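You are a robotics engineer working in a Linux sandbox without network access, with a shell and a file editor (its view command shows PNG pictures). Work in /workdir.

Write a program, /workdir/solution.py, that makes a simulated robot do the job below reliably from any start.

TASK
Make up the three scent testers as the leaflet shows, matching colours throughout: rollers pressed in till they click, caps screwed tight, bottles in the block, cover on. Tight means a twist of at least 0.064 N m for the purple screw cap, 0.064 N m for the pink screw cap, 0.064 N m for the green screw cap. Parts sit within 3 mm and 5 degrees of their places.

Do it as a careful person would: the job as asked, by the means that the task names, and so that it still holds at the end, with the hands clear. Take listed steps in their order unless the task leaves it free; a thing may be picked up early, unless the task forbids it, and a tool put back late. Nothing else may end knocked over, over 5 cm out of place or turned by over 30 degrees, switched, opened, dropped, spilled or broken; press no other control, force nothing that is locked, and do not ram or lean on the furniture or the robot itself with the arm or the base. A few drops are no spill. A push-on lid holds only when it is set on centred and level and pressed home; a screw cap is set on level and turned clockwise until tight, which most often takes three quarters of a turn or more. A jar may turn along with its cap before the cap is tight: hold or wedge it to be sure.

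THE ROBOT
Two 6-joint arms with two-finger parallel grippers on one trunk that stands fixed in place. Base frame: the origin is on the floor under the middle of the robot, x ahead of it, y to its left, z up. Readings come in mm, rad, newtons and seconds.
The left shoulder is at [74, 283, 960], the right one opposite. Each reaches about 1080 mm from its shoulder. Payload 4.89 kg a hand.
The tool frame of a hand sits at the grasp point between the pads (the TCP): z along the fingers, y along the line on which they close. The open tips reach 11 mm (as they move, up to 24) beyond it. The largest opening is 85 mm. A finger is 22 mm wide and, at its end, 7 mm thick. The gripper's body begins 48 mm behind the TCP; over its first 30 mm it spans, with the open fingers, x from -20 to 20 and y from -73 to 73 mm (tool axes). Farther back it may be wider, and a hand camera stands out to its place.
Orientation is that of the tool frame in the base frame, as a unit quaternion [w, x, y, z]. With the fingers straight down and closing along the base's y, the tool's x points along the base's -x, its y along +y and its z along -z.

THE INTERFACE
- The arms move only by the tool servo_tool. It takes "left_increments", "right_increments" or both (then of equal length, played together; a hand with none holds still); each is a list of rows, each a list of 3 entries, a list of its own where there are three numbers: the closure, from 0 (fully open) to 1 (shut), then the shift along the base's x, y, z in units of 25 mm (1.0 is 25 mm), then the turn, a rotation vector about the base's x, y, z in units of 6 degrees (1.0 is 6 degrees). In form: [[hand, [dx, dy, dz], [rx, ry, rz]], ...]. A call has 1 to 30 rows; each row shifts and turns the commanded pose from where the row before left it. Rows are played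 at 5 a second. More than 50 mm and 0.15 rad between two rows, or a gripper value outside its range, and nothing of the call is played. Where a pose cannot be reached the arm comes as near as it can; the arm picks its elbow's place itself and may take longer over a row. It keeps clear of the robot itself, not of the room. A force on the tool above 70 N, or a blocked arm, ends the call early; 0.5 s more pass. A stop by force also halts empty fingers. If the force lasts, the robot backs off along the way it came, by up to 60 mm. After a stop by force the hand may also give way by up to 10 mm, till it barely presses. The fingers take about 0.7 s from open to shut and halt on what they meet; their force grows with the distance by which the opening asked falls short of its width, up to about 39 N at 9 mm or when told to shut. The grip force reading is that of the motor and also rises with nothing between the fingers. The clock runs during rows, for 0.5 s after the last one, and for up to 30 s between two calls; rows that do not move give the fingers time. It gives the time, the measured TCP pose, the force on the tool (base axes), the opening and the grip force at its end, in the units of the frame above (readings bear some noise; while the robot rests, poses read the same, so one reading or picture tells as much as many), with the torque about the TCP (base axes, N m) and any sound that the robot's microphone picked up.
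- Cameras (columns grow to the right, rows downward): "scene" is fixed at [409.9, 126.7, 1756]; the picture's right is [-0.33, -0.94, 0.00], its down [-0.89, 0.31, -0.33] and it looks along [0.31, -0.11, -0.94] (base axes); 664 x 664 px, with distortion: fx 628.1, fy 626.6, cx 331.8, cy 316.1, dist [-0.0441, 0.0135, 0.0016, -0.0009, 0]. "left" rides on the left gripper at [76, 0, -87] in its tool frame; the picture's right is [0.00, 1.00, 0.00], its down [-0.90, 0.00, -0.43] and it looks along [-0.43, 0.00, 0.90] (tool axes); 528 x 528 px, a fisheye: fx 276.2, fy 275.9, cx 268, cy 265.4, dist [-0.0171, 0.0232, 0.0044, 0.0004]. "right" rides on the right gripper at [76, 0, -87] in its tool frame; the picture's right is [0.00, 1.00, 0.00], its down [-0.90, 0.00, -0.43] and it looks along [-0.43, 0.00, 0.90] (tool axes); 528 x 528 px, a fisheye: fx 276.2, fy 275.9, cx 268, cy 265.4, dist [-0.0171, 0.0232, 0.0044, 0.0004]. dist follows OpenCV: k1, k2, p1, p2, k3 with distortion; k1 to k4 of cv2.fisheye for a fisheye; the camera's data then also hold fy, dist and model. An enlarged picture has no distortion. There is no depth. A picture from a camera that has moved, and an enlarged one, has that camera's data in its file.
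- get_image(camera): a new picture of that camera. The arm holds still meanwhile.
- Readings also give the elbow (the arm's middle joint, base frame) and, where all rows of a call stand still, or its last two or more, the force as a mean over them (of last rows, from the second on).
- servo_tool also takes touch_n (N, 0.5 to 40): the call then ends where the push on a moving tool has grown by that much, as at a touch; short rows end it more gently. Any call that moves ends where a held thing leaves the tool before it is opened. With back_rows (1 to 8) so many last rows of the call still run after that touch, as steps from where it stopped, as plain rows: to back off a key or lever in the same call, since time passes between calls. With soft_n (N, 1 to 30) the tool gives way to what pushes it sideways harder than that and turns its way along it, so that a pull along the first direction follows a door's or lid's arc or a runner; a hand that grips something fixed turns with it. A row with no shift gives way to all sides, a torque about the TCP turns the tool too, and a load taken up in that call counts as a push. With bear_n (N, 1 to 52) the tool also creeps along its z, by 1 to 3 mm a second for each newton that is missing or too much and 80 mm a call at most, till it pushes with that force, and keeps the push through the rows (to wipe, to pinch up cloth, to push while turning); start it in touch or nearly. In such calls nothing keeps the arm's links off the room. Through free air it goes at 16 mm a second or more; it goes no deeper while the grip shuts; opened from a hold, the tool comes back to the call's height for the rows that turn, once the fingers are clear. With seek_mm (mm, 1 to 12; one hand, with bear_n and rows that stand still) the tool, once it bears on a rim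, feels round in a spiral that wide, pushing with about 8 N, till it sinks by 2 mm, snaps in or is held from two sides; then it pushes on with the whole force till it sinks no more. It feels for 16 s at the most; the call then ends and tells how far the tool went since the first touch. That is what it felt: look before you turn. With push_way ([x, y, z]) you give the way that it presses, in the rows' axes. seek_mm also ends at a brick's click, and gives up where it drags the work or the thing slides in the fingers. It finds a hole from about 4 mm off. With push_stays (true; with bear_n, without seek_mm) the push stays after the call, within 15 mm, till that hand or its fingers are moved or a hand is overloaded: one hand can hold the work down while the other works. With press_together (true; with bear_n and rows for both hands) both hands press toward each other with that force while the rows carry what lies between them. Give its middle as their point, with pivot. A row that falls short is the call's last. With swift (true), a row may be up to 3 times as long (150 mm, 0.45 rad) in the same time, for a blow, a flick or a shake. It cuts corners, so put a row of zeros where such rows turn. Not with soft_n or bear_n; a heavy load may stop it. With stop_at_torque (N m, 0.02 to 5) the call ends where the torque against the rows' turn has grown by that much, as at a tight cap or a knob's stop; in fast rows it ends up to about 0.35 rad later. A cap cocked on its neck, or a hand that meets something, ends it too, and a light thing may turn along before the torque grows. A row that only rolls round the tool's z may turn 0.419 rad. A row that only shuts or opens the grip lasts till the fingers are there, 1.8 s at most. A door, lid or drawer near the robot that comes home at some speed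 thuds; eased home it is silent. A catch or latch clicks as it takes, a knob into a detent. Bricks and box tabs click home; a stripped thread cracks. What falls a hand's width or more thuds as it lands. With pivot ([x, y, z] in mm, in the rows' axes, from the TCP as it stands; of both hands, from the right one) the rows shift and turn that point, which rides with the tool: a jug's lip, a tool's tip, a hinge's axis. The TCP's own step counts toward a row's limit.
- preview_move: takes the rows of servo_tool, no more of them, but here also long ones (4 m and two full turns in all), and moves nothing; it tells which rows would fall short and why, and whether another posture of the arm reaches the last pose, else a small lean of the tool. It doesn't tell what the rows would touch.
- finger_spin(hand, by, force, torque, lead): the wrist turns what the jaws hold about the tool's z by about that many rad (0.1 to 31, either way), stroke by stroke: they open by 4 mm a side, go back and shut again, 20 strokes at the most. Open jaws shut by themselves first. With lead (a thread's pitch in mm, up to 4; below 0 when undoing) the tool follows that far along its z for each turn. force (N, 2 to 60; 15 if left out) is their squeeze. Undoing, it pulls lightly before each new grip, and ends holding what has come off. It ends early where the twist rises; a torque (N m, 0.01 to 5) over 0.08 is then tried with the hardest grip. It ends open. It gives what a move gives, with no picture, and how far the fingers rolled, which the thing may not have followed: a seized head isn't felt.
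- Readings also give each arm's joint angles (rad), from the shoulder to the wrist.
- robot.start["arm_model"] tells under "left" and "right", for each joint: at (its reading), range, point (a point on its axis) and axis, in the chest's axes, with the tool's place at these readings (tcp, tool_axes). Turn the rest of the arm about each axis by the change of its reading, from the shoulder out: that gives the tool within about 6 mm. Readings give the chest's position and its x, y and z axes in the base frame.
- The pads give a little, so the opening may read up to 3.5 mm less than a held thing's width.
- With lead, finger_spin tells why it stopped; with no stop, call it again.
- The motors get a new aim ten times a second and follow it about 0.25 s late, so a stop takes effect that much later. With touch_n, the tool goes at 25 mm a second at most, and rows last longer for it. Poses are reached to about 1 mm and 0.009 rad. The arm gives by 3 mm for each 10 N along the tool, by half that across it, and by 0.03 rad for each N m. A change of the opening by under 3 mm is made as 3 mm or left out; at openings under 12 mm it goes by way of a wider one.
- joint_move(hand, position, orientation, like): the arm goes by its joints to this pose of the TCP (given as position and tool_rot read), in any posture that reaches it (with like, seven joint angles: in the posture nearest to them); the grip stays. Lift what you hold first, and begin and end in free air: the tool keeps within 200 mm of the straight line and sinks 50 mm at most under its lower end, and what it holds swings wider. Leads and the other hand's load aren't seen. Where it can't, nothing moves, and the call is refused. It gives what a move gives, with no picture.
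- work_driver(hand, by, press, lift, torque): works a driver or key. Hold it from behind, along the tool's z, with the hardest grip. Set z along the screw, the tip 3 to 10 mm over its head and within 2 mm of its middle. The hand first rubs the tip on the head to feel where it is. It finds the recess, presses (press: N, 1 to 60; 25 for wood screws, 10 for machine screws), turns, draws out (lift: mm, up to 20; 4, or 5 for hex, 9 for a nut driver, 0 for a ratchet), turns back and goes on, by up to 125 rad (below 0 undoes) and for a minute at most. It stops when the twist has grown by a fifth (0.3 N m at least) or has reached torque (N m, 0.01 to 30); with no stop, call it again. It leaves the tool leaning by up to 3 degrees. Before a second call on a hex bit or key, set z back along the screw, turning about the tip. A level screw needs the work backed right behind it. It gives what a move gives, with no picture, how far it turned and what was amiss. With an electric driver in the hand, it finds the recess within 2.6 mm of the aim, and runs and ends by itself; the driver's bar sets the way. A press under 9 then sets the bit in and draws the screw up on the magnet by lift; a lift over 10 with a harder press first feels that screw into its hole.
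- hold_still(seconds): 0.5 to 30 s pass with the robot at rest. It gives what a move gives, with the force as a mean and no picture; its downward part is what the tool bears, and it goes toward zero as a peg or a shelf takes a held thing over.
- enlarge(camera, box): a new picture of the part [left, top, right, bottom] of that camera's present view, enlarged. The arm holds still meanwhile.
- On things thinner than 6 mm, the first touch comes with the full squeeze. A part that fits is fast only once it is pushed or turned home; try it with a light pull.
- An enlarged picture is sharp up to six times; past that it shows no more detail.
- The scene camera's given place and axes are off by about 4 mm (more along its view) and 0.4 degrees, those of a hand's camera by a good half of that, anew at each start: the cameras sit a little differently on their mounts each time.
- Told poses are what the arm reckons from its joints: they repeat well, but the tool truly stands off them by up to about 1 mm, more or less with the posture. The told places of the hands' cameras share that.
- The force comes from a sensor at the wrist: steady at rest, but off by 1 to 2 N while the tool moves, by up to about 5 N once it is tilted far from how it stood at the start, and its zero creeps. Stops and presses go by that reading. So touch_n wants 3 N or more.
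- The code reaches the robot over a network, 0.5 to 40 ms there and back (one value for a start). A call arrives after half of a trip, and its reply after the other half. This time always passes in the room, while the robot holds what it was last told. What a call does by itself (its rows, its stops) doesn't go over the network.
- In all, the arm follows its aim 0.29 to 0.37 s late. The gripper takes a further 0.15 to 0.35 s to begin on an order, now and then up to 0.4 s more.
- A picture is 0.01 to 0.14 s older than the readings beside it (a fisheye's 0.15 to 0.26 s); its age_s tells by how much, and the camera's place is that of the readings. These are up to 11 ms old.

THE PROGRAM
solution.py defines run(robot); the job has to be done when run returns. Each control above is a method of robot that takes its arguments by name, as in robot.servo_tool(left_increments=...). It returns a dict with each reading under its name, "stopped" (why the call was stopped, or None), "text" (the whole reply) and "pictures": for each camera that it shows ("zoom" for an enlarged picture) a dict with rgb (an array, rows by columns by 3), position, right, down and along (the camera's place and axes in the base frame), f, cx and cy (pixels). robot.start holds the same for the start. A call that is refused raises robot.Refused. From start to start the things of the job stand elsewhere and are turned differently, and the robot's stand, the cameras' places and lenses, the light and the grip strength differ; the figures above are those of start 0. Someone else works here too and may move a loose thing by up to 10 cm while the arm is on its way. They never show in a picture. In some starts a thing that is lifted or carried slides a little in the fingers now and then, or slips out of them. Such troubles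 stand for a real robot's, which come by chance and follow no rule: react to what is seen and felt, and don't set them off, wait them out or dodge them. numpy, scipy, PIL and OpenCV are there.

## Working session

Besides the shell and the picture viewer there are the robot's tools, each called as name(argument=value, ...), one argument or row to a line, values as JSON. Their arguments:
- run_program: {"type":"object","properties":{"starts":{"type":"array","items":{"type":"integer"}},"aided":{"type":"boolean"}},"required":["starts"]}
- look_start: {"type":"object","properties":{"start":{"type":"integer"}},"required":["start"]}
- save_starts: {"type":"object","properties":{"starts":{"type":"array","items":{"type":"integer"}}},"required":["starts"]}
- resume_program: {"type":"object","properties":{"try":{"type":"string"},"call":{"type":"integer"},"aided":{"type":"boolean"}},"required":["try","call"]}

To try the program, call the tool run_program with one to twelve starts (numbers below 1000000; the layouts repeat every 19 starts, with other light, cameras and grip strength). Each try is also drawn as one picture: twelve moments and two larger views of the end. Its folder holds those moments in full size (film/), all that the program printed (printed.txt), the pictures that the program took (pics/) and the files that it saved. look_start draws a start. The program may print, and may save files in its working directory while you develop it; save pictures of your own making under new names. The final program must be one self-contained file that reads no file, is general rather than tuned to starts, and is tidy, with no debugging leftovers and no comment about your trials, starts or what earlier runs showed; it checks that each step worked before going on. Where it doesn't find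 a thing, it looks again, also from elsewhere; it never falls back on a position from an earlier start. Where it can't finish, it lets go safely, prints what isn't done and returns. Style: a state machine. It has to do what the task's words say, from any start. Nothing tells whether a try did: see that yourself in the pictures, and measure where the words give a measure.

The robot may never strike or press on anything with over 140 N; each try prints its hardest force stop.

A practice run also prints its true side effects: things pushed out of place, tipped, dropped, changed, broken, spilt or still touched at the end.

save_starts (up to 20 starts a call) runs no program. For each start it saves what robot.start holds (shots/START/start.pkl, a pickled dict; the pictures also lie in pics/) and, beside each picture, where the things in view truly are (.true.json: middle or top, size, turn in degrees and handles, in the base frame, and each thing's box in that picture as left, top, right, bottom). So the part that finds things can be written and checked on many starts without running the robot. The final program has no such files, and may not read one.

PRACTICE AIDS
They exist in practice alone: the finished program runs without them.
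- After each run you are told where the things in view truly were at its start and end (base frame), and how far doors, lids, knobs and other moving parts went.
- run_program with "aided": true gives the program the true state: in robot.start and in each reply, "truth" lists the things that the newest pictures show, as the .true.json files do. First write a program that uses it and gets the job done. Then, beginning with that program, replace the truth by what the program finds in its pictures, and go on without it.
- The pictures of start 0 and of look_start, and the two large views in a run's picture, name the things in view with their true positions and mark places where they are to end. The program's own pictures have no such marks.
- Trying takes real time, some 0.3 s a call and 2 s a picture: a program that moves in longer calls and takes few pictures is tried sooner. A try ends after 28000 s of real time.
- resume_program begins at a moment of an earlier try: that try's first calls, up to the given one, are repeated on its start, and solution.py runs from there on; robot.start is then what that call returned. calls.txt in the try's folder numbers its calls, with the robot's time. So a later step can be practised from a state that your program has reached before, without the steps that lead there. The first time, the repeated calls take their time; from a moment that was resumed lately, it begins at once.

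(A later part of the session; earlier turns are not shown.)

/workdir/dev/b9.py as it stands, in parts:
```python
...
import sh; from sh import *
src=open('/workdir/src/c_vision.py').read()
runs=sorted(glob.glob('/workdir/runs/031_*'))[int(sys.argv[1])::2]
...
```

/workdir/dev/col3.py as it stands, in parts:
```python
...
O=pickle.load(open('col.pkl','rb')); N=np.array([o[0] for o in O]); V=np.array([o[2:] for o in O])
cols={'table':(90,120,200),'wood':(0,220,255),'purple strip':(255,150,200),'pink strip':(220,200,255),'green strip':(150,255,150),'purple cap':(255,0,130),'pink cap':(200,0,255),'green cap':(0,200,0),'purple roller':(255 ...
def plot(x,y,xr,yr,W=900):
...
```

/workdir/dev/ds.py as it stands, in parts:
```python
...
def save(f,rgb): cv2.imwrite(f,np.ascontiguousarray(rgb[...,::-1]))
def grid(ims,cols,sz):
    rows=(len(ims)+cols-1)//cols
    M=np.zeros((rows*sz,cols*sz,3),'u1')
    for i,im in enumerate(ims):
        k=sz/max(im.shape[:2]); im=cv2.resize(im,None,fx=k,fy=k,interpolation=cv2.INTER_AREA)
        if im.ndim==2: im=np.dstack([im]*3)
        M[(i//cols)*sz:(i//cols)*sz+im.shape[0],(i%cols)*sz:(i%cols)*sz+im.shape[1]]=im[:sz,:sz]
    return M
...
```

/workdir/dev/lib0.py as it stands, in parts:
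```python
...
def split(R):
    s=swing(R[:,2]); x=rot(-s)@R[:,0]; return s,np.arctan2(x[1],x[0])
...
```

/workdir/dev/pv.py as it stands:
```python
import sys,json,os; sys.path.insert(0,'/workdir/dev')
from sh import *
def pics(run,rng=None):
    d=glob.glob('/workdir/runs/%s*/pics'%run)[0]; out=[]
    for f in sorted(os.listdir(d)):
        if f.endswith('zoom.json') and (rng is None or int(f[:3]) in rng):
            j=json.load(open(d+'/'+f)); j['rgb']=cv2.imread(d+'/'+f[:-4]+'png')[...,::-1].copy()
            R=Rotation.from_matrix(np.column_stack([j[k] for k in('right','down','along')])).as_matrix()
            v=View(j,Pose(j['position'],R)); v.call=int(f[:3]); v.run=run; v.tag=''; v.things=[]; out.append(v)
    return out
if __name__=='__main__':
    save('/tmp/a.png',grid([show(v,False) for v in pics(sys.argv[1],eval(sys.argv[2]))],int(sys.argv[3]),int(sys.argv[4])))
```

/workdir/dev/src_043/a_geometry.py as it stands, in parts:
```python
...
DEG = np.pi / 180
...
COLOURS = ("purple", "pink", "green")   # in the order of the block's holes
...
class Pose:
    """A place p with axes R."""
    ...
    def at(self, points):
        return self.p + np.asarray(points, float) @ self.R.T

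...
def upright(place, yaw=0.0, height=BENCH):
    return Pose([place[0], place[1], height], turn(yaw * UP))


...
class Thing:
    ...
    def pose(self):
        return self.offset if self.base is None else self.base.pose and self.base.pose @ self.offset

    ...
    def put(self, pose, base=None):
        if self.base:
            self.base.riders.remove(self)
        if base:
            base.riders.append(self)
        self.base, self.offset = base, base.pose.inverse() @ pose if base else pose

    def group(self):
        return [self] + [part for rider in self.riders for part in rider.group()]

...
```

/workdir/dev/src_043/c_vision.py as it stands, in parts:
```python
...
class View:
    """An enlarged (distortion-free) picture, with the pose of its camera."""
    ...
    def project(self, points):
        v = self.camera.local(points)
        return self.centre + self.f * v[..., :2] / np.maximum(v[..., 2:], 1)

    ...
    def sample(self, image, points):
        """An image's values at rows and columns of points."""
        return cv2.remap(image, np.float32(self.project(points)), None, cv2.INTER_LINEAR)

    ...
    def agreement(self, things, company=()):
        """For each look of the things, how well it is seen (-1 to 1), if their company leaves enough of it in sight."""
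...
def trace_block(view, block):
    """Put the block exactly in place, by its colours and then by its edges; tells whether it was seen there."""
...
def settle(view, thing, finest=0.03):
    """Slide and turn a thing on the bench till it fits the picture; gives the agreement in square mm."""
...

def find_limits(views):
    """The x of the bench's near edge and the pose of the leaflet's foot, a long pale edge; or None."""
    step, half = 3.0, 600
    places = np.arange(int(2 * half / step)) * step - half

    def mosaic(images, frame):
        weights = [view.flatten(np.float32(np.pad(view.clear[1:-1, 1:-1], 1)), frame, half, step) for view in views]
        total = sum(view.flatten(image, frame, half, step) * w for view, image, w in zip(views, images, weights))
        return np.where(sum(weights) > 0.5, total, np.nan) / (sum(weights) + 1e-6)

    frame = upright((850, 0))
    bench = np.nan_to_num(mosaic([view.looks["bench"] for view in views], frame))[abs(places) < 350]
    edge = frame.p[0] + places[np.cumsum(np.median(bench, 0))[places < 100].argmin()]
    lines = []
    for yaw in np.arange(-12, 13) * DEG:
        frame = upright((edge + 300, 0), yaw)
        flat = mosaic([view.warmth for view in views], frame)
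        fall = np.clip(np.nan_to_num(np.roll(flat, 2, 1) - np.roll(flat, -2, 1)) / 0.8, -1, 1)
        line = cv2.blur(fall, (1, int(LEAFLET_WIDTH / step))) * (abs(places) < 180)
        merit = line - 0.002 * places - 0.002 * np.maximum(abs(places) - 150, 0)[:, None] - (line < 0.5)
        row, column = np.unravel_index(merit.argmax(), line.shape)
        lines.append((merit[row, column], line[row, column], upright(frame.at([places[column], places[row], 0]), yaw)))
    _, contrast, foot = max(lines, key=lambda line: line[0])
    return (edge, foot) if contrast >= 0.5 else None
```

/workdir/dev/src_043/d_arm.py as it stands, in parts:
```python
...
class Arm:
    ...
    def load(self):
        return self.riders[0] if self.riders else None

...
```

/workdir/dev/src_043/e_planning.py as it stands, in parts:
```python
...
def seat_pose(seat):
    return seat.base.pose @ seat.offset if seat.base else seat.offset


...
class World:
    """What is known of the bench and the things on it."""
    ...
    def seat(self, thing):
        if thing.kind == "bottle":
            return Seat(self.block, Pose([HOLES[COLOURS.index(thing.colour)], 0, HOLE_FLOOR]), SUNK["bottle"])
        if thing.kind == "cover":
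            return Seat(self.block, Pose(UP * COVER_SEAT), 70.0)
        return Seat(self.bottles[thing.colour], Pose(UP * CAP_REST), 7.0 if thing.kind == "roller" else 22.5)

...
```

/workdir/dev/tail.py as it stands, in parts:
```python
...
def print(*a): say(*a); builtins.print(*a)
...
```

```bash
cd /workdir && cat > dev/wb1.py <<'E'
import sys; sys.path.insert(0,'/workdir/dev')
from pv import *
from multiprocessing import Pool
def first(run,n=4):
    d='/workdir/runs/%s/pics'%run
    fs=[int(f[:3]) for f in sorted(os.listdir(d)) if f.endswith('zoom.json')][:n]
    return pics(run+'/../'+run,fs) if False else [v for v in pics2(d,fs,run)]
def pics2(d,rng,run):
    out=[]
    for n in rng:
        j=json.load(open(d+'/%03d_zoom.json'%n)); j['rgb']=cv2.imread(d+'/%03d_zoom.png'%n)[...,::-1].copy()
        R=Rotation.from_matrix(np.column_stack([j[k] for k in('right','down','along')])).as_matrix()
        v=View(j,Pose(j['position'],R)); v.call=n; v.run=run; v.tag=''; v.things=[]; out.append(v)
    return out
def runs():
    R={}
    for d in sorted(glob.glob('/workdir/runs/*_start*')):
        run=os.path.basename(d)
        try:
            V=first(run)
            if len(V)==4 and all(abs(v.camera.p[2]-1107)<3 and abs(v.camera.p[0]-749)<3 for v in V): R[int(run.split('start')[1])]=run
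        except Exception as e: pass
    return R
def one(run):
    V=first(run); lim=find_limits(V)
    foot=lim[1] if lim else upright((812,60))
    across,up=np.meshgrid(np.linspace(-.4,.4,60)*330,np.linspace(.1,.9,60))
    face=foot.at(np.dstack([70*up,across,239*up]))
    row=[]
    for VV in (V[:2],V[2:]):
        L=[];B=[];W=[]
        for v in VV:
            a,b,l=v.tones; px=v.project(face); ok=(px[...,0]>0)&(px[...,0]<527)&(px[...,1]>0)&(px[...,1]<480)
            L.append(np.stack([v.sample(t,face)[ok] for t in (a,b,l)],1))
            m=(a>0.08)&(b>0.3*a)&(b<1.2*a)&(l>4); m[340:]=0; B.append(np.stack([a[m],b[m],l[m]],1))
            m=(b>a+.1)&(b>.3)&(l>4.3)&(a>0); m[360:]=0; W.append(np.stack([a[m],b[m],l[m]],1))
        for X in (L,B,W):
            X=np.vstack(X); row.append(np.median(X,0) if len(X)>50 else [np.nan]*3)
    return np.array(row)
if __name__=='__main__':
    R=runs(); pickle.dump(R,open('dev/runs.pkl','wb'))
    with Pool(4) as p: out=p.map(one,R.values())
    pickle.dump(dict(zip(R,out)),open('dev/wb.pkl','wb'))
    print('start | L: leaflet a b l, bench, wood | R')
    for s,o in sorted(zip(R,out),key=lambda x:-np.nan_to_num(x[1][0,0]+x[1][0,1])):
        print('%3d'%s,' | '.join(' '.join('%3.0f'%(100*x) for x in r[:2])+' %.1f'%r[2] for r in o))
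E
nproc; OMP_NUM_THREADS=1 python3 dev/wb1.py
```

```text
2
start | L: leaflet a b l, bench, wood | R
  8  18  23 4.9 |  21  16 5.2 |  22  39 4.5 | nan nan nan |  17  11 5.2 |  24  43 4.9
 21  25  13 4.6 |  41  24 4.8 |  17  38 5.1 |  24  16 4.7 |  30  20 5.0 |  17  40 5.0
104  22  16 4.8 |  41  25 5.0 |  22  42 5.0 |  17  16 4.5 |  24  18 5.0 |  13  39 4.7
103  25  13 4.6 |  34  22 4.9 |  15  36 5.1 |  25  20 4.6 |  28  20 5.1 |  22  45 4.9
 27  26  12 4.6 |  35  22 4.9 |  16  36 5.0 |  17  20 4.6 |  26  14 5.1 |  22  40 4.8
113  20  15 4.7 |  39  24 4.9 |  18  39 5.1 |  23  22 4.7 |  30  23 5.0 |  22  44 4.9
 18  19  16 4.7 |  37  23 4.9 |  16  39 5.0 |  25  23 4.7 |  31  21 5.0 |  23  44 4.9
 52  22  12 4.6 |  40  23 4.7 |  15  33 4.9 |  25  21 4.6 |  33  24 5.0 |  17  43 4.9
111  18  15 4.8 |  52  27 4.5 |  27  42 4.9 |   3   7 5.2 |  33  20 4.9 |  17  40 5.0
 33  21  12 4.5 |  37  23 4.8 |  15  33 4.9 |  17  20 4.6 |  27  18 5.0 |  12  39 4.9
 14  21   8 4.7 |  37  19 4.8 |  21  33 4.7 |  23  21 4.6 |  30  19 5.0 |  15  39 5.0
109  21   8 4.7 |  32  20 4.9 |  21  37 4.4 |  20  14 4.8 |  23  15 5.2 |  26  40 4.8
108  11  16 4.9 |  33  26 5.0 |  18  41 4.9 |  24  27 4.9 |  30  26 5.1 |  26  47 4.7
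  2  17   9 4.8 |  30  19 5.0 |  24  37 4.8 |  16  10 4.7 |  22  15 5.1 |  19  37 4.7
 15  14  11 4.8 |  39  22 4.9 |  17  34 5.2 |   7   7 4.5 |  29  16 5.0 |  16  39 5.0
110  11  13 4.7 |  37  24 4.8 |  14  36 5.0 |  12  13 4.6 |  34  23 5.0 |  19  43 5.0
 32   8  14 4.8 |  34  23 5.0 |  18  40 4.8 |  16  22 4.7 |  28  20 5.0 |  22  43 4.7
 37  12  11 4.8 |  37  20 4.9 |  16  37 5.2 |  23  15 4.6 |  31  18 5.0 |  22  42 4.9
 13  10  12 4.6 |  36  20 4.8 |  16  36 5.0 |  18  17 4.8 |  33  22 5.1 |  22  43 4.7
 22  13   9 4.8 |  36  18 4.9 |  16  34 5.2 |  11  10 4.7 |  28  20 5.0 |  16  41 5.0
  3   8  14 4.7 |  37  23 4.8 |  17  38 5.1 |  15  21 4.7 |  30  24 5.0 |  16  45 5.0
 11  13   8 4.7 |  28  16 5.0 |  20  36 4.7 |  20  24 4.6 |  27  17 5.0 |  25  40 4.5
114   8  13 5.3 |  31  26 5.1 |  16  36 4.9 |   4   6 5.1 |  23  18 5.2 |  15  39 5.1
116  13   8 4.8 |  32  18 4.9 |  16  34 4.9 |  19  14 4.7 |  30  16 5.0 |  17  36 5.0
  9  11  10 4.9 |  27  21 5.2 |  25  40 4.7 |  21  19 4.7 |  22  19 5.1 |  31  49 4.5
 47  14   7 4.9 |  27  15 5.0 |  29  41 4.5 |  20  10 4.9 |  21  12 5.2 |  33  45 4.5
 36   6  15 5.1 |  39  28 4.9 |  13  36 5.3 |   9  13 4.8 |  35  23 5.0 |  16  39 5.1
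 26  10  10 5.2 |  39  24 4.9 |  19  34 5.2 |   4   8 5.1 |  27  20 5.1 |  14  39 5.1
 28  11   9 4.8 |  27  18 5.0 |  23  38 4.7 |  17  17 4.8 |  22  18 5.1 |  28  46 4.7
107   8  11 5.0 |  39  24 4.9 |  16  37 5.1 |   9  15 5.1 |  35  27 5.1 |  19  46 5.2
 25   8   9 5.1 |  39  21 4.8 | nan nan nan | nan nan nan |  28  18 5.1 |   9  35 4.6
 34  10   7 5.0 |  27  17 5.1 |  29  43 4.5 |  10   3 4.7 |  20  14 5.1 |  25  41 4.7
 50   7   9 4.8 |  37  22 4.7 |  15  33 5.0 |   4   5 5.0 |  29  17 5.0 |  15  37 5.1
 41   5  11 4.7 |  29  21 5.0 |  11  34 5.1 |  16  15 4.7 |  26  23 5.1 |  15  44 5.1
 30   7   9 4.8 |  33  18 4.8 |  22  38 4.6 |  18  16 4.8 |  31  17 5.1 |  17  37 4.6
  5   6  10 5.3 |  31  26 5.1 |  15  35 5.2 |   1   6 5.1 |  19  17 5.2 |  15  39 5.0
117   7   9 4.8 |  28  19 4.9 |  18  34 4.7 |  20  15 4.7 |  26  21 5.0 |  17  40 5.0
 16   5   8 4.9 |  37  21 4.7 |  13  35 5.0 |   2   6 5.1 |  29  19 5.0 |  17  41 5.0
 12   5   8 4.8 |  38  20 4.7 |  14  35 4.9 |   6   8 4.9 |  36  19 5.0 |  19  39 5.1
 35   6   7 5.1 |  39  18 4.8 |  16  34 5.1 |   1   5 5.1 |  30  17 4.9 |  16  40 4.9
 19   4   8 5.2 |  33  20 5.0 |  13  33 5.3 |   9  10 5.0 |  34  22 5.0 |  20  42 5.1
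  0   7   6 4.9 |  39  16 4.7 |  19  33 4.9 |   5   3 4.8 |  38  14 4.7 |  21  37 4.8
 17   4   8 5.1 |  34  24 4.9 |  20  39 4.7 |  12  16 5.1 |  38  29 5.0 |  21  43 5.1
119   2  10 4.9 |  36  22 4.7 |  13  37 5.0 |   5  11 4.8 |  33  23 4.9 |  16  42 5.0
 38   4   8 5.2 |  24  20 5.1 |  24  41 4.6 |  -0   3 5.2 |  18  14 5.3 |  14  37 5.1
100   5   6 5.0 |  38  18 4.8 |  14  34 5.2 |   7   7 5.0 |  32  17 4.9 |  18  39 5.0
112   6   5 5.1 |  36  19 4.9 |  24  36 4.5 |   6   7 4.9 |  28  18 5.0 |  16  37 5.1
 31   4   6 5.1 |  29  20 5.1 |  25  41 4.5 |   0   5 5.1 |  18  16 5.2 |  13  37 5.0
 24   5   6 5.2 |  34  20 5.0 |  16  34 5.0 |   7   7 5.0 |  27  17 5.1 |  19  39 4.9
 45   3   3 5.3 |  26  15 5.1 |  26  38 4.6 |   4   2 5.1 |  22  13 5.1 |  19  34 4.8
  7   1   4 5.2 |  28  17 5.0 |  22  36 4.4 |  -3   4 5.1 |  18  14 5.1 |   8  36 5.1
102  -3   7 5.0 |  29  19 4.8 |   7  32 5.1 |   3  11 5.0 |  30  23 5.0 |  13  40 5.1
  1 nan nan nan |  31  17 5.1 |  23  37 4.6 | nan nan nan |  22  13 5.2 |  25  40 4.8
  4 nan nan nan |  41  27 4.9 |  10  38 4.6 | nan nan nan |  23  20 4.9 |  11  34 4.5
  6 nan nan nan |  29  22 5.0 | nan nan nan | nan nan nan |  25  19 5.1 |  12  37 4.5
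 10 nan nan nan |  33  22 4.9 | nan nan nan | nan nan nan |  30  22 5.0 | nan nan nan
 20 nan nan nan |  34  15 4.8 |  21  34 4.5 | nan nan nan |  24   9 5.0 |  20  36 4.7
 23 nan nan nan |  27  18 4.9 | nan nan nan | nan nan nan |  17  12 5.1 | nan nan nan
 29 nan nan nan |  33  20 5.0 | nan nan nan | nan nan nan |  26  19 5.1 | nan nan nan
101 nan nan nan |  39  23 4.8 | nan nan nan | nan nan nan |  34  25 4.9 |  12  39 4.6
105 nan nan nan |  26  24 5.0 | nan nan nan | nan nan nan |  19  18 5.2 | nan nan nan
106 nan nan nan |  29  23 5.2 |  26  42 4.7 | nan nan nan |  21  17 5.2 |  16  40 4.7
 42 nan nan nan |  29  18 4.9 | nan nan nan | nan nan nan |  28  18 5.1 |  11  35 4.6
115 nan nan nan |  38  20 4.7 |  15  33 5.1 | nan nan nan |  32  22 5.0 |  20  44 5.1
118 nan nan nan |  38  20 5.0 | nan nan nan | nan nan nan |  34  20 4.9 |  12  37 4.5
```

```bash
cd /workdir && cat > dev/wb2.py <<'E'
import sys; sys.path.insert(0,'/workdir/dev')
from wb1 import *
R=pickle.load(open('dev/runs.pkl','rb'))
S=[111,104,21,108,36,102,0,20,7,107,47,12]
ims=[]
for c in ('left','right'):
  for s in S:
    im=cv2.imread('/workdir/runs/%s/pics/000_%s.png'%(R[s],c))[...,::-1].copy()
    cv2.putText(im,'%d %s'%(s,c),(4,28),0,1,(255,255,255),2); ims.append(im)
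save('/tmp/a.png',grid(ims,6,240))
E
python3 dev/wb2.py
```

```text
(no output)
```

View /tmp/a.png

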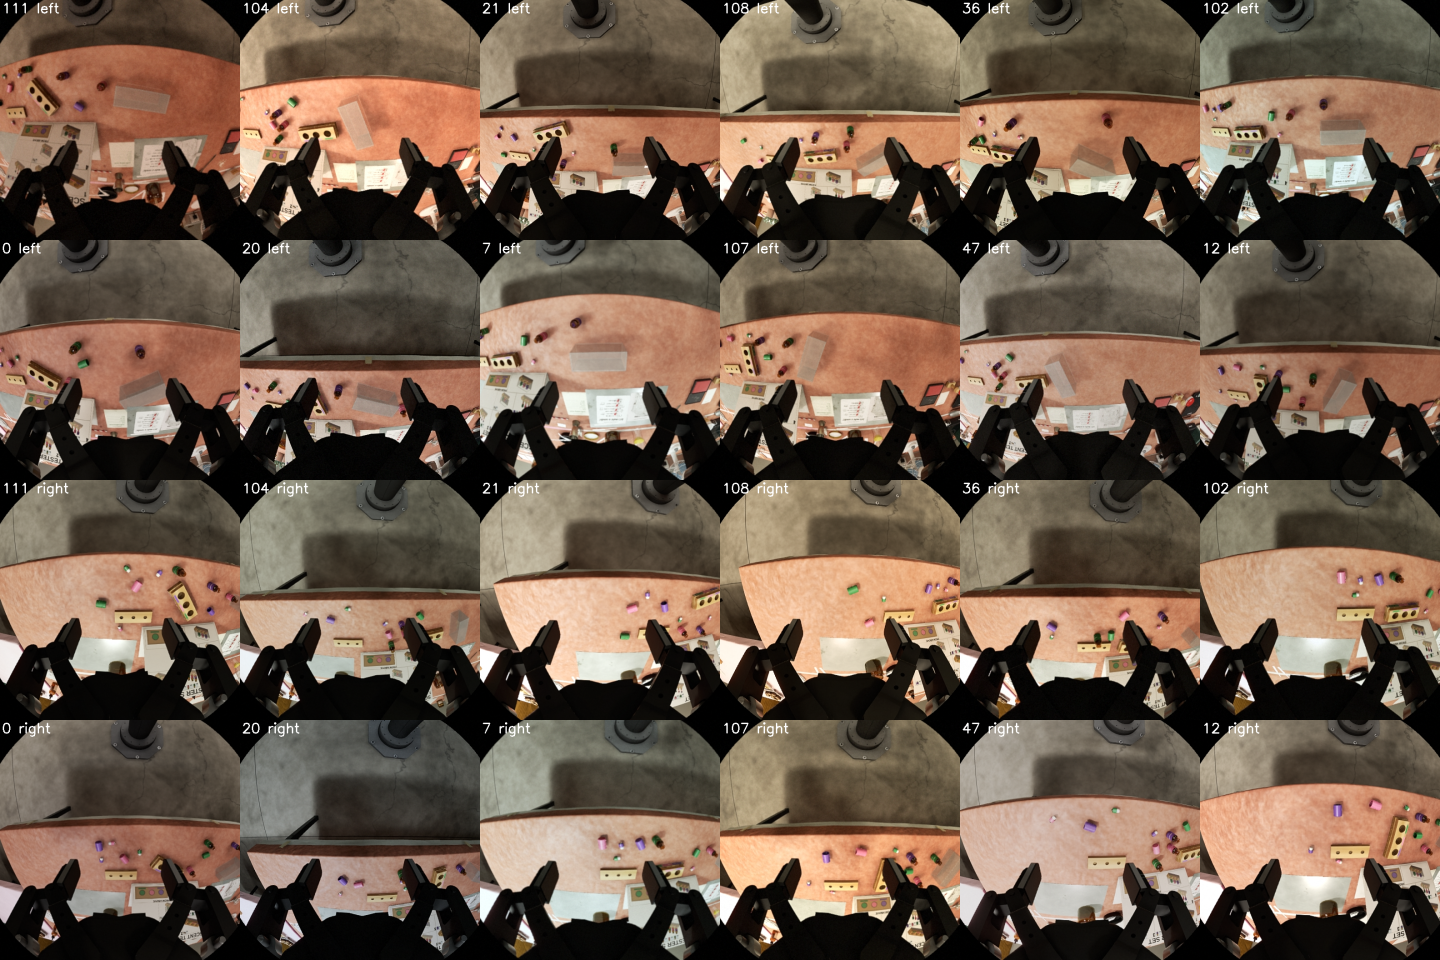

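```bash
cd /workdir && cat > dev/wb3.py <<'E'
import sys; sys.path.insert(0,'/workdir/dev')
from wb1 import *
def floor(run,c):
    im=cv2.imread('/workdir/runs/%s/pics/000_%s.png'%(run,c))[...,::-1]
    r,g,b=cv2.split(np.log(cv2.GaussianBlur(im[8:85,150:380].astype(np.float32),(0,0),1.5)+8))
    l=(r+g+b)/3; m=l>np.percentile(l,60)
    return np.array([np.median((r-g)[m])-.02,np.median((g-b)[m])-.04,np.median(l[m])])
if __name__=='__main__':
    R=pickle.load(open('dev/runs.pkl','rb')); W=pickle.load(open('dev/wb.pkl','rb'))
    rows=[]
    for s in R:
        for i,c in enumerate(('left','right')):
            rows.append(np.r_[s,i,floor(R[s],c),W[s][3*i+1],W[s][3*i+2]])
    X=np.array(rows); np.set_printoptions(precision=3)
    print('floor pct',np.percentile(X[:,2:5],[0,5,25,50,75,95,100],axis=0).T)
    print(X[(X[:,0]==111)|(X[:,0]==104)|(X[:,0]==20)])
    for side in (0,1):
      ok=(X[:,10]>4.88)&(X[:,1]==side)
      for k,n in((0,'a'),(1,'b')):
        f,w=X[ok,2+k],X[ok,8+k]; p=np.polyfit(f,w,1); print(side,'wood',n,'sd',w.std().round(3),'slope',p,'res',(w-np.polyval(p,f)).std().round(3),'sub',(w-f).std().round(3), 'floor mean',X[X[:,1]==side,2+k].mean().round(3))
E
python3 dev/wb3.py
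```

```text
floor pct [[-0.037 -0.013  0.039  0.053  0.071  0.103  0.198]
 [ 0.012  0.076  0.107  0.129  0.154  0.188  0.216]
 [ 4.151  4.477  4.642  4.755  4.871  4.979  5.133]]
[[ 20.      0.      0.018   0.073   4.574   0.343   0.146   4.838   0.208   0.338   4.495]
 [ 20.      1.     -0.037   0.012   4.609   0.239   0.088   5.019   0.196   0.356   4.658]
 [104.      0.      0.127   0.184   4.792   0.413   0.249   4.985   0.223   0.417   5.015]
 [104.      1.      0.      0.105   4.747   0.244   0.175   4.979   0.13    0.389   4.664]
 [111.      0.      0.198   0.2     4.151   0.52    0.274   4.489   0.274   0.423   4.882]
 [111.      1.      0.043   0.118   4.641   0.326   0.198   4.937   0.173   0.404   4.995]]
0 wood a sd 0.032 slope [0.739 0.107] res 0.017 sub 0.02 floor mean 0.059
0 wood b sd 0.026 slope [0.561 0.274] res 0.021 sub 0.024 floor mean 0.138
1 wood a sd 0.032 slope [0.629 0.139] res 0.025 sub 0.028 floor mean 0.046
1 wood b sd 0.027 slope [0.574 0.331] res 0.02 sub 0.024 floor mean 0.123
```

```bash
cd /workdir && cat > dev/wb4.py <<'E'
import sys; sys.path.insert(0,'/workdir/dev')
from wb1 import *
np.set_printoptions(precision=2)
ims=[]
for n in (196,200):
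  for cast in ((0,0),(.05,.025),(.095,.045)):
    v=pics2('/workdir/runs/043_start111/pics',[n],'111')[0]
    a,b,l=v.tones; v.__dict__['tones']=(a-cast[0],b-cast[1],l)
    w=World(); w.block.put(upright((694,33),39*DEG))
    for c in COLOURS:
        s=w.seat(w.bottles[c]); w.bottles[c].put(seat_pose(s),s.base)
    t=[t for t in w.things if str(t)=='green roller'][0]; s=w.seat(t); t.put(seat_pose(s),s.base)
    settle(v,w.block,.06); print(n,cast,w.block.pose.p,{k:round(x,2) for k,x in v.agreement(w.block.group()).items()})
    L=v.looks; im=np.zeros_like(v.rgb)
    for k,col in (('wood',(200,200,0)),('green',(0,255,0)),('purple',(100,0,255)),('pink',(255,100,200)),('pale',(255,255,255))): im[L[k]>0]=col
    ims.append(im)
    print(trace_block(v,w.block),w.block.pose.p)
  ims.append(v.rgb)
save('/tmp/a.png',grid(ims,4,330))
import inspect
V=first('043_start111')
src=open('src/c_vision.py').read(); src=src[src.index('def find_limits'):].replace('return (edge, foot) if contrast >= 0.5 else None','return edge,foot.p,contrast,max(l[1] for l in lines)'); exec(src)
print(find_limits(V))
V=first('043_start111')
for v in V[:2]:
    a,b,l=v.tones; v.__dict__['tones']=(a-.095,b-.045,l)
print(find_limits(V))
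R=pickle.load(open('dev/runs.pkl','rb')); seen=set()
for s in sorted(R):
    if s in (7,8,26,45,38,102,104,114,20,21,27,103): print(s,find_limits(first(R[s])))
E
OMP_NUM_THREADS=1 python3 dev/wb4.py
```

```text
196 (0, 0) [693.2   30.42 750.  ] {'green': np.float64(0.23), 'glass': np.float64(0.46), 'pink': np.float64(0.03), 'purple': np.float64(0.14)}
True [693.14  30.44 750.  ]
196 (0.05, 0.025) [693.34  30.54 750.  ] {'green': np.float64(0.33), 'glass': np.float64(0.45), 'pink': np.float64(0.05), 'purple': np.float64(0.22)}
True [693.18  30.49 750.  ]
196 (0.095, 0.045) [693.34  30.54 750.  ] {'green': np.float64(0.4), 'glass': np.float64(0.45), 'pink': np.float64(0.09), 'purple': np.float64(0.29)}
True [693.18  30.49 750.  ]
200 (0, 0) [693.01  32.44 750.  ] {'green': np.float64(0.32), 'glass': np.float64(0.45), 'pink': np.float64(0.12), 'purple': np.float64(0.11)}
True [693.43  32.68 750.  ]
200 (0.05, 0.025) [693.13  32.29 750.  ] {'green': np.float64(0.43), 'glass': np.float64(0.44), 'pink': np.float64(0.18), 'purple': np.float64(0.17)}
True [693.42  32.65 750.  ]
200 (0.095, 0.045) [693.13  32.29 750.  ] {'green': np.float64(0.51), 'glass': np.float64(0.44), 'pink': np.float64(0.22), 'purple': np.float64(0.24)}
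True [693.42  32.65 750.  ]
(np.float64(250.0), array([-68.08, -21.98, 750.  ]), np.float32(0.0), np.float32(0.0))
(np.float64(250.0), array([-68.08, -21.98, 750.  ]), np.float32(0.0), np.float32(0.0))
7 (np.float64(592.0), array([849.5 ,  13.53, 750.  ]), np.float32(0.9963814), np.float32(0.9975858))
8 (np.float64(691.0), array([949.97, 134.33, 750.  ]), np.float32(0.9984654), np.float32(0.9990804))
20 (np.float64(691.0), array([956.56,  15.06, 750.  ]), np.float32(0.9981894), np.float32(0.9981894))
21 (np.float64(640.0), array([922.89, -79.79, 750.  ]), np.float32(0.9919564), np.float32(0.9948239))
26 (np.float64(589.0), array([846.61,  10.53, 750.  ]), np.float32(0.98459023), np.float32(0.9867361))
27 (np.float64(691.0), array([948.26, 129.77, 750.  ]), np.float32(0.9993757), np.float32(0.9993757))
38 (np.float64(595.0), array([863.9 ,  71.34, 750.  ]), np.float32(0.9940883), np.float32(0.9940883))
45 (np.float64(595.0), array([849.5 ,  13.42, 750.  ]), np.float32(0.9955614), np.float32(0.9989115))
102 (np.float64(592.0), array([846.5 ,  13.42, 750.  ]), np.float32(0.9941645), np.float32(0.99836564))
103 (np.float64(691.0), array([947.43, 127.6 , 750.  ]), np.float32(0.99756795), np.float32(0.9988375))
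104 (np.float64(640.0), array([910.65, -19.04, 750.  ]), np.float32(0.99494755), np.float32(0.99494755))
114 (np.float64(589.0), array([860.89,  71.13, 750.  ]), np.float32(0.9175742), np.float32(0.9201047))
```

View /tmp/a.png

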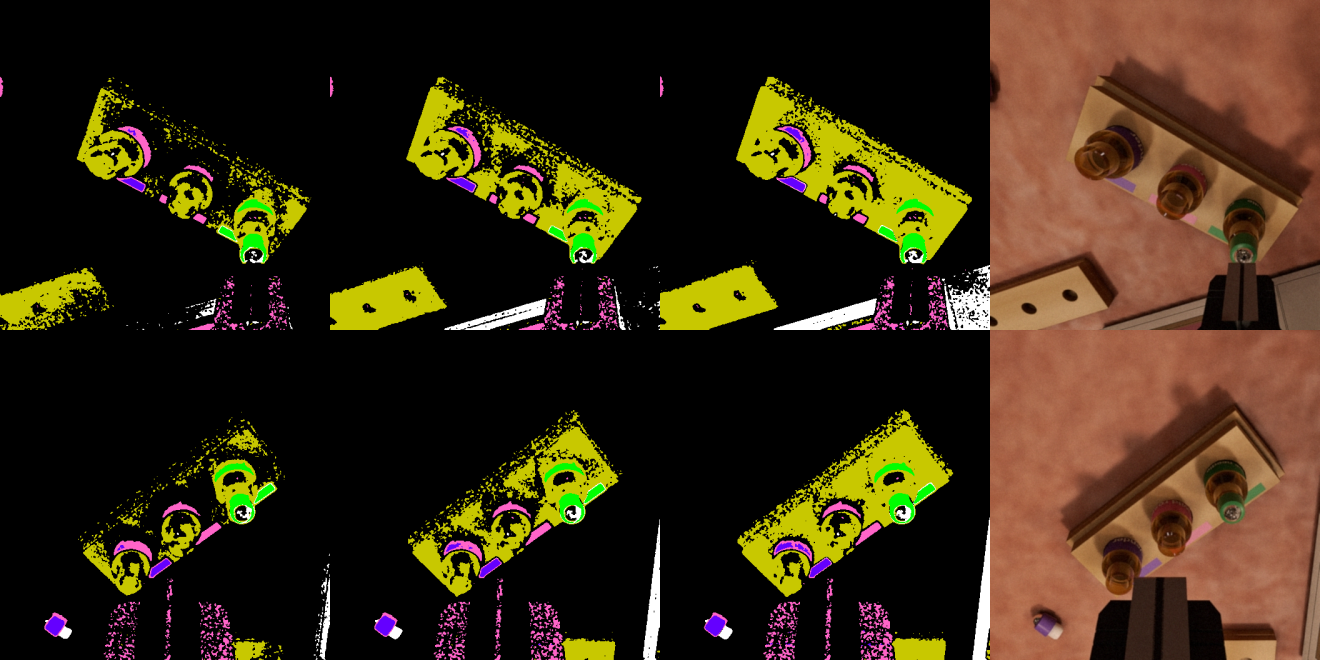

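```bash
cd /workdir && ls runs/043_start118/pics | grep zoom.png | sed 's/_zoom.png//' | head -60 | tr '\n' ' '; echo; sed -n 130,215p runs/043_start118/calls.txt | awk '{printf "%s:%s:%s ", $1,$2,substr($4,1,1)}'; echo; sed -n 1,98p src/e_planning.py
```

```text
006 009 013 015 018 019 023 024 026 027 028 029 030 031 032 035 036 040 041 042 043 044 045 049 071 081 096 106 118 127 140 158 167 173 176 179 180 181 183 187 188 189 190 192 196 197 198 199 201 205 209 214 217 220 224 228 231 236 238 240 
130:204.6:s 131:204.6:e 132:205.8:s 133:207.7:s 134:208.7:s 135:209.7:s 136:211.2:s 137:212.4:s 138:216.9:s 139:216.9:e 140:217.6:s 141:219.8:s 142:225.4:s 143:229.5:s 144:229.5:e 145:232.3:s 146:232.3:e 147:236.0:s 148:240.1:s 149:240.1:e 150:240.1:e 151:240.2:e 152:243.1:s 153:243.2:e 154:246.8:s 155:250.9:s 156:250.9:e 157:250.9:e 158:251.2:e 159:251.3:e 160:254.2:s 161:254.2:e 162:257.8:s 163:261.9:s 164:261.9:e 165:261.9:e 166:262.0:e 167:262.1:e 168:265.2:s 169:265.2:e 170:266.8:s 171:270.5:s 172:274.9:s 173:274.9:e 174:275.8:s 175:279.8:s 176:279.8:e 177:281.4:s 178:285.9:s 179:290.3:s 180:290.3:e 181:291.5:s 182:295.5:s 183:295.5:e 184:296.4:s 185:300.4:s 186:300.4:e 187:301.2:s 188:307.7:s 189:307.7:e 190:308.8:s 191:312.8:s 192:316.5:s 193:316.5:e 194:317.3:s 195:322.9:s 196:323.0:e 197:323.8:s 198:330.4:s 199:332.1:s 200:332.1:e 201:338.5:s 202:338.5:e 203:341.3:s 204:341.3:e 205:345.0:s 206:349.1:s 207:349.1:e 208:351.9:s 209:351.9:e 210:355.6:s 211:359.6:s 212:359.6:e 213:362.5:s 214:362.5:e 215:366.2:s 


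# ---------------------------------------------------------------------------------------------- planning

HOVER = 45.0   # how far before a grip the hand stops to look
LIFT = 32.0    # how far it rises straight up from a grip or a release
STROKE_STEP, TWIST = 7.5 * DEG, 90 * DEG   # a screwing stroke's step, and the length of a tightening stroke
ALL_ROUND = np.arange(0, 360, 8) * DEG

Seat = namedtuple("Seat", "base offset depth")   # where a part goes, and how far it sinks to get there
Plan = namedtuple("Plan", "score arm thing grip spin seat")


def seat_pose(seat):
    return seat.base.pose @ seat.offset if seat.base else seat.offset


def spun(pose, spin):
    return pose @ Pose(R=turn(spin * UP))


def spins(kind, pose, grip):
    """The turns about a part's own axis that leave it as it is and that suit a grip."""
    if kind in ("block", "cover", "rack"):
        return [0, np.pi] if kind == "cover" else [0]
    if abs(pose.R[2, 2]) < 0.5:
        return [np.pi * (grip.lean < 0)]
    return ALL_ROUND


@lru_cache(maxsize=None)
def grip_pose(kind, grip):
    """The tool's pose in a part's frame. At a strong lean the fingers end just over the bench if the part lies."""
    axes, reach = turn(np.radians(grip.attitude)) @ tool(0, grip.lean * DEG), tip_reach(grip.width)
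    tips, past = box((-11, 11), (0,), (reach,)), 11.0
    for _ in range(3):
        pose = Pose((past - reach) * axes[:, 2], axes)
        pose = pose.moved(UP * (grip.low - pose.at(tips)[:, 2].min()) + grip.aside * axes[:, 0])
        if abs(grip.lean) > 40:
            lying = spun(lying_pose(kind, (0, 0), 0), np.pi * (grip.lean < 0)) @ pose
            past = min(past + (lying.at(tips)[:, 2].min() - BENCH - 0.7) / -lying.R[2, 2], 11)
    return pose.backed(grip.shy)


class Clearance:
    """The room that an arm has among the bench, the things on it but some, and further balls."""

    def __init__(self, world, arm, apart=(), *further):
        self.side, self.edge = arm.side, world.edge
        apart = [*apart, *(arm.load.group() if arm.load else ())]
        self.balls = np.vstack([world.backdrop, *further,
                                *(thing.balls() for thing in world.things if thing.pose and thing not in apart)])

    def over_bench(self, points):
        return np.hypot(np.maximum(self.edge - points[:, 0], 0), np.maximum(points[:, 2] - BENCH, 0))

    def between(self, balls):
        return (cdist(balls[:, :3], self.balls[:, :3]) - balls[:, 3:] - self.balls[:, 3]).min()

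    def gap(self, pose, width, load=None):
        """The least distance of arm, hand and load (balls in tool axes) from anything; -inf if out of reach."""
        arm = posture(self.side, pose)
        if arm.slack < -2.5 or abs(arm.roll) > ROLL_LIMIT or not SLANT_LIMITS[0] < arm.slant < SLANT_LIMITS[1]:
            return -np.inf
        rounds = link_balls(arm.joints)
        if load is not None:
            rounds = np.vstack([rounds, np.column_stack([pose.at(load[:, :3]), load[:, 3]])])
        boxes, corners = hand_boxes(int(width)), hand_corners(int(width))
        near = self.balls[np.linalg.norm(self.balls[:, :3] - pose.backed(55).p, axis=1) < 160]
        local = pose.local(near[:, :3])[:, None]
        outside = np.maximum(np.maximum(boxes[:, 0] - local, local - boxes[:, 1]), 0)
        return min(self.between(rounds), (self.over_bench(rounds) - rounds[:, 3]).min(),
                   (np.linalg.norm(outside, axis=2) - near[:, 3:]).min(initial=99),
                   self.over_bench(pose.at(corners[4:].reshape(-1, 3))).min() - 4)

    def score(self, poses, width):
        """How good a series of tool poses is: by the room round them, the reach to spare and the wrist's ease."""
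        least = 10.0
        for pose in poses:
            least = min(least, self.gap(pose, width))
            if least < 1:
                return -np.inf
        arms = [posture(self.side, pose) for pose in poses]
        slack, roll = min(arm.slack for arm in arms), max(abs(arm.roll) for arm in arms)
        return -np.inf if slack < 0 or roll > ROLL_LIMIT - 0.05 else least + min(slack, 30) / 10 - 0.3 * roll ** 2


class World:
    """What is known of the bench and the things on it."""

    def __init__(self):
        self.edge, self.leaflet, self.backdrop = 400.0, None, np.array([[2000, 0, 0, 0]])
        self.block, self.cover, self.rack = Thing("block"), Thing("cover"), Thing("rack")
        self.bottles, self.rollers, self.caps = ({colour: Thing(kind, colour) for colour in COLOURS}
                                                 for kind in ("bottle", "roller", "cap"))
        self.things = [self.block, self.cover, self.rack,
                       *self.bottles.values(), *self.rollers.values(), *self.caps.values()]
```

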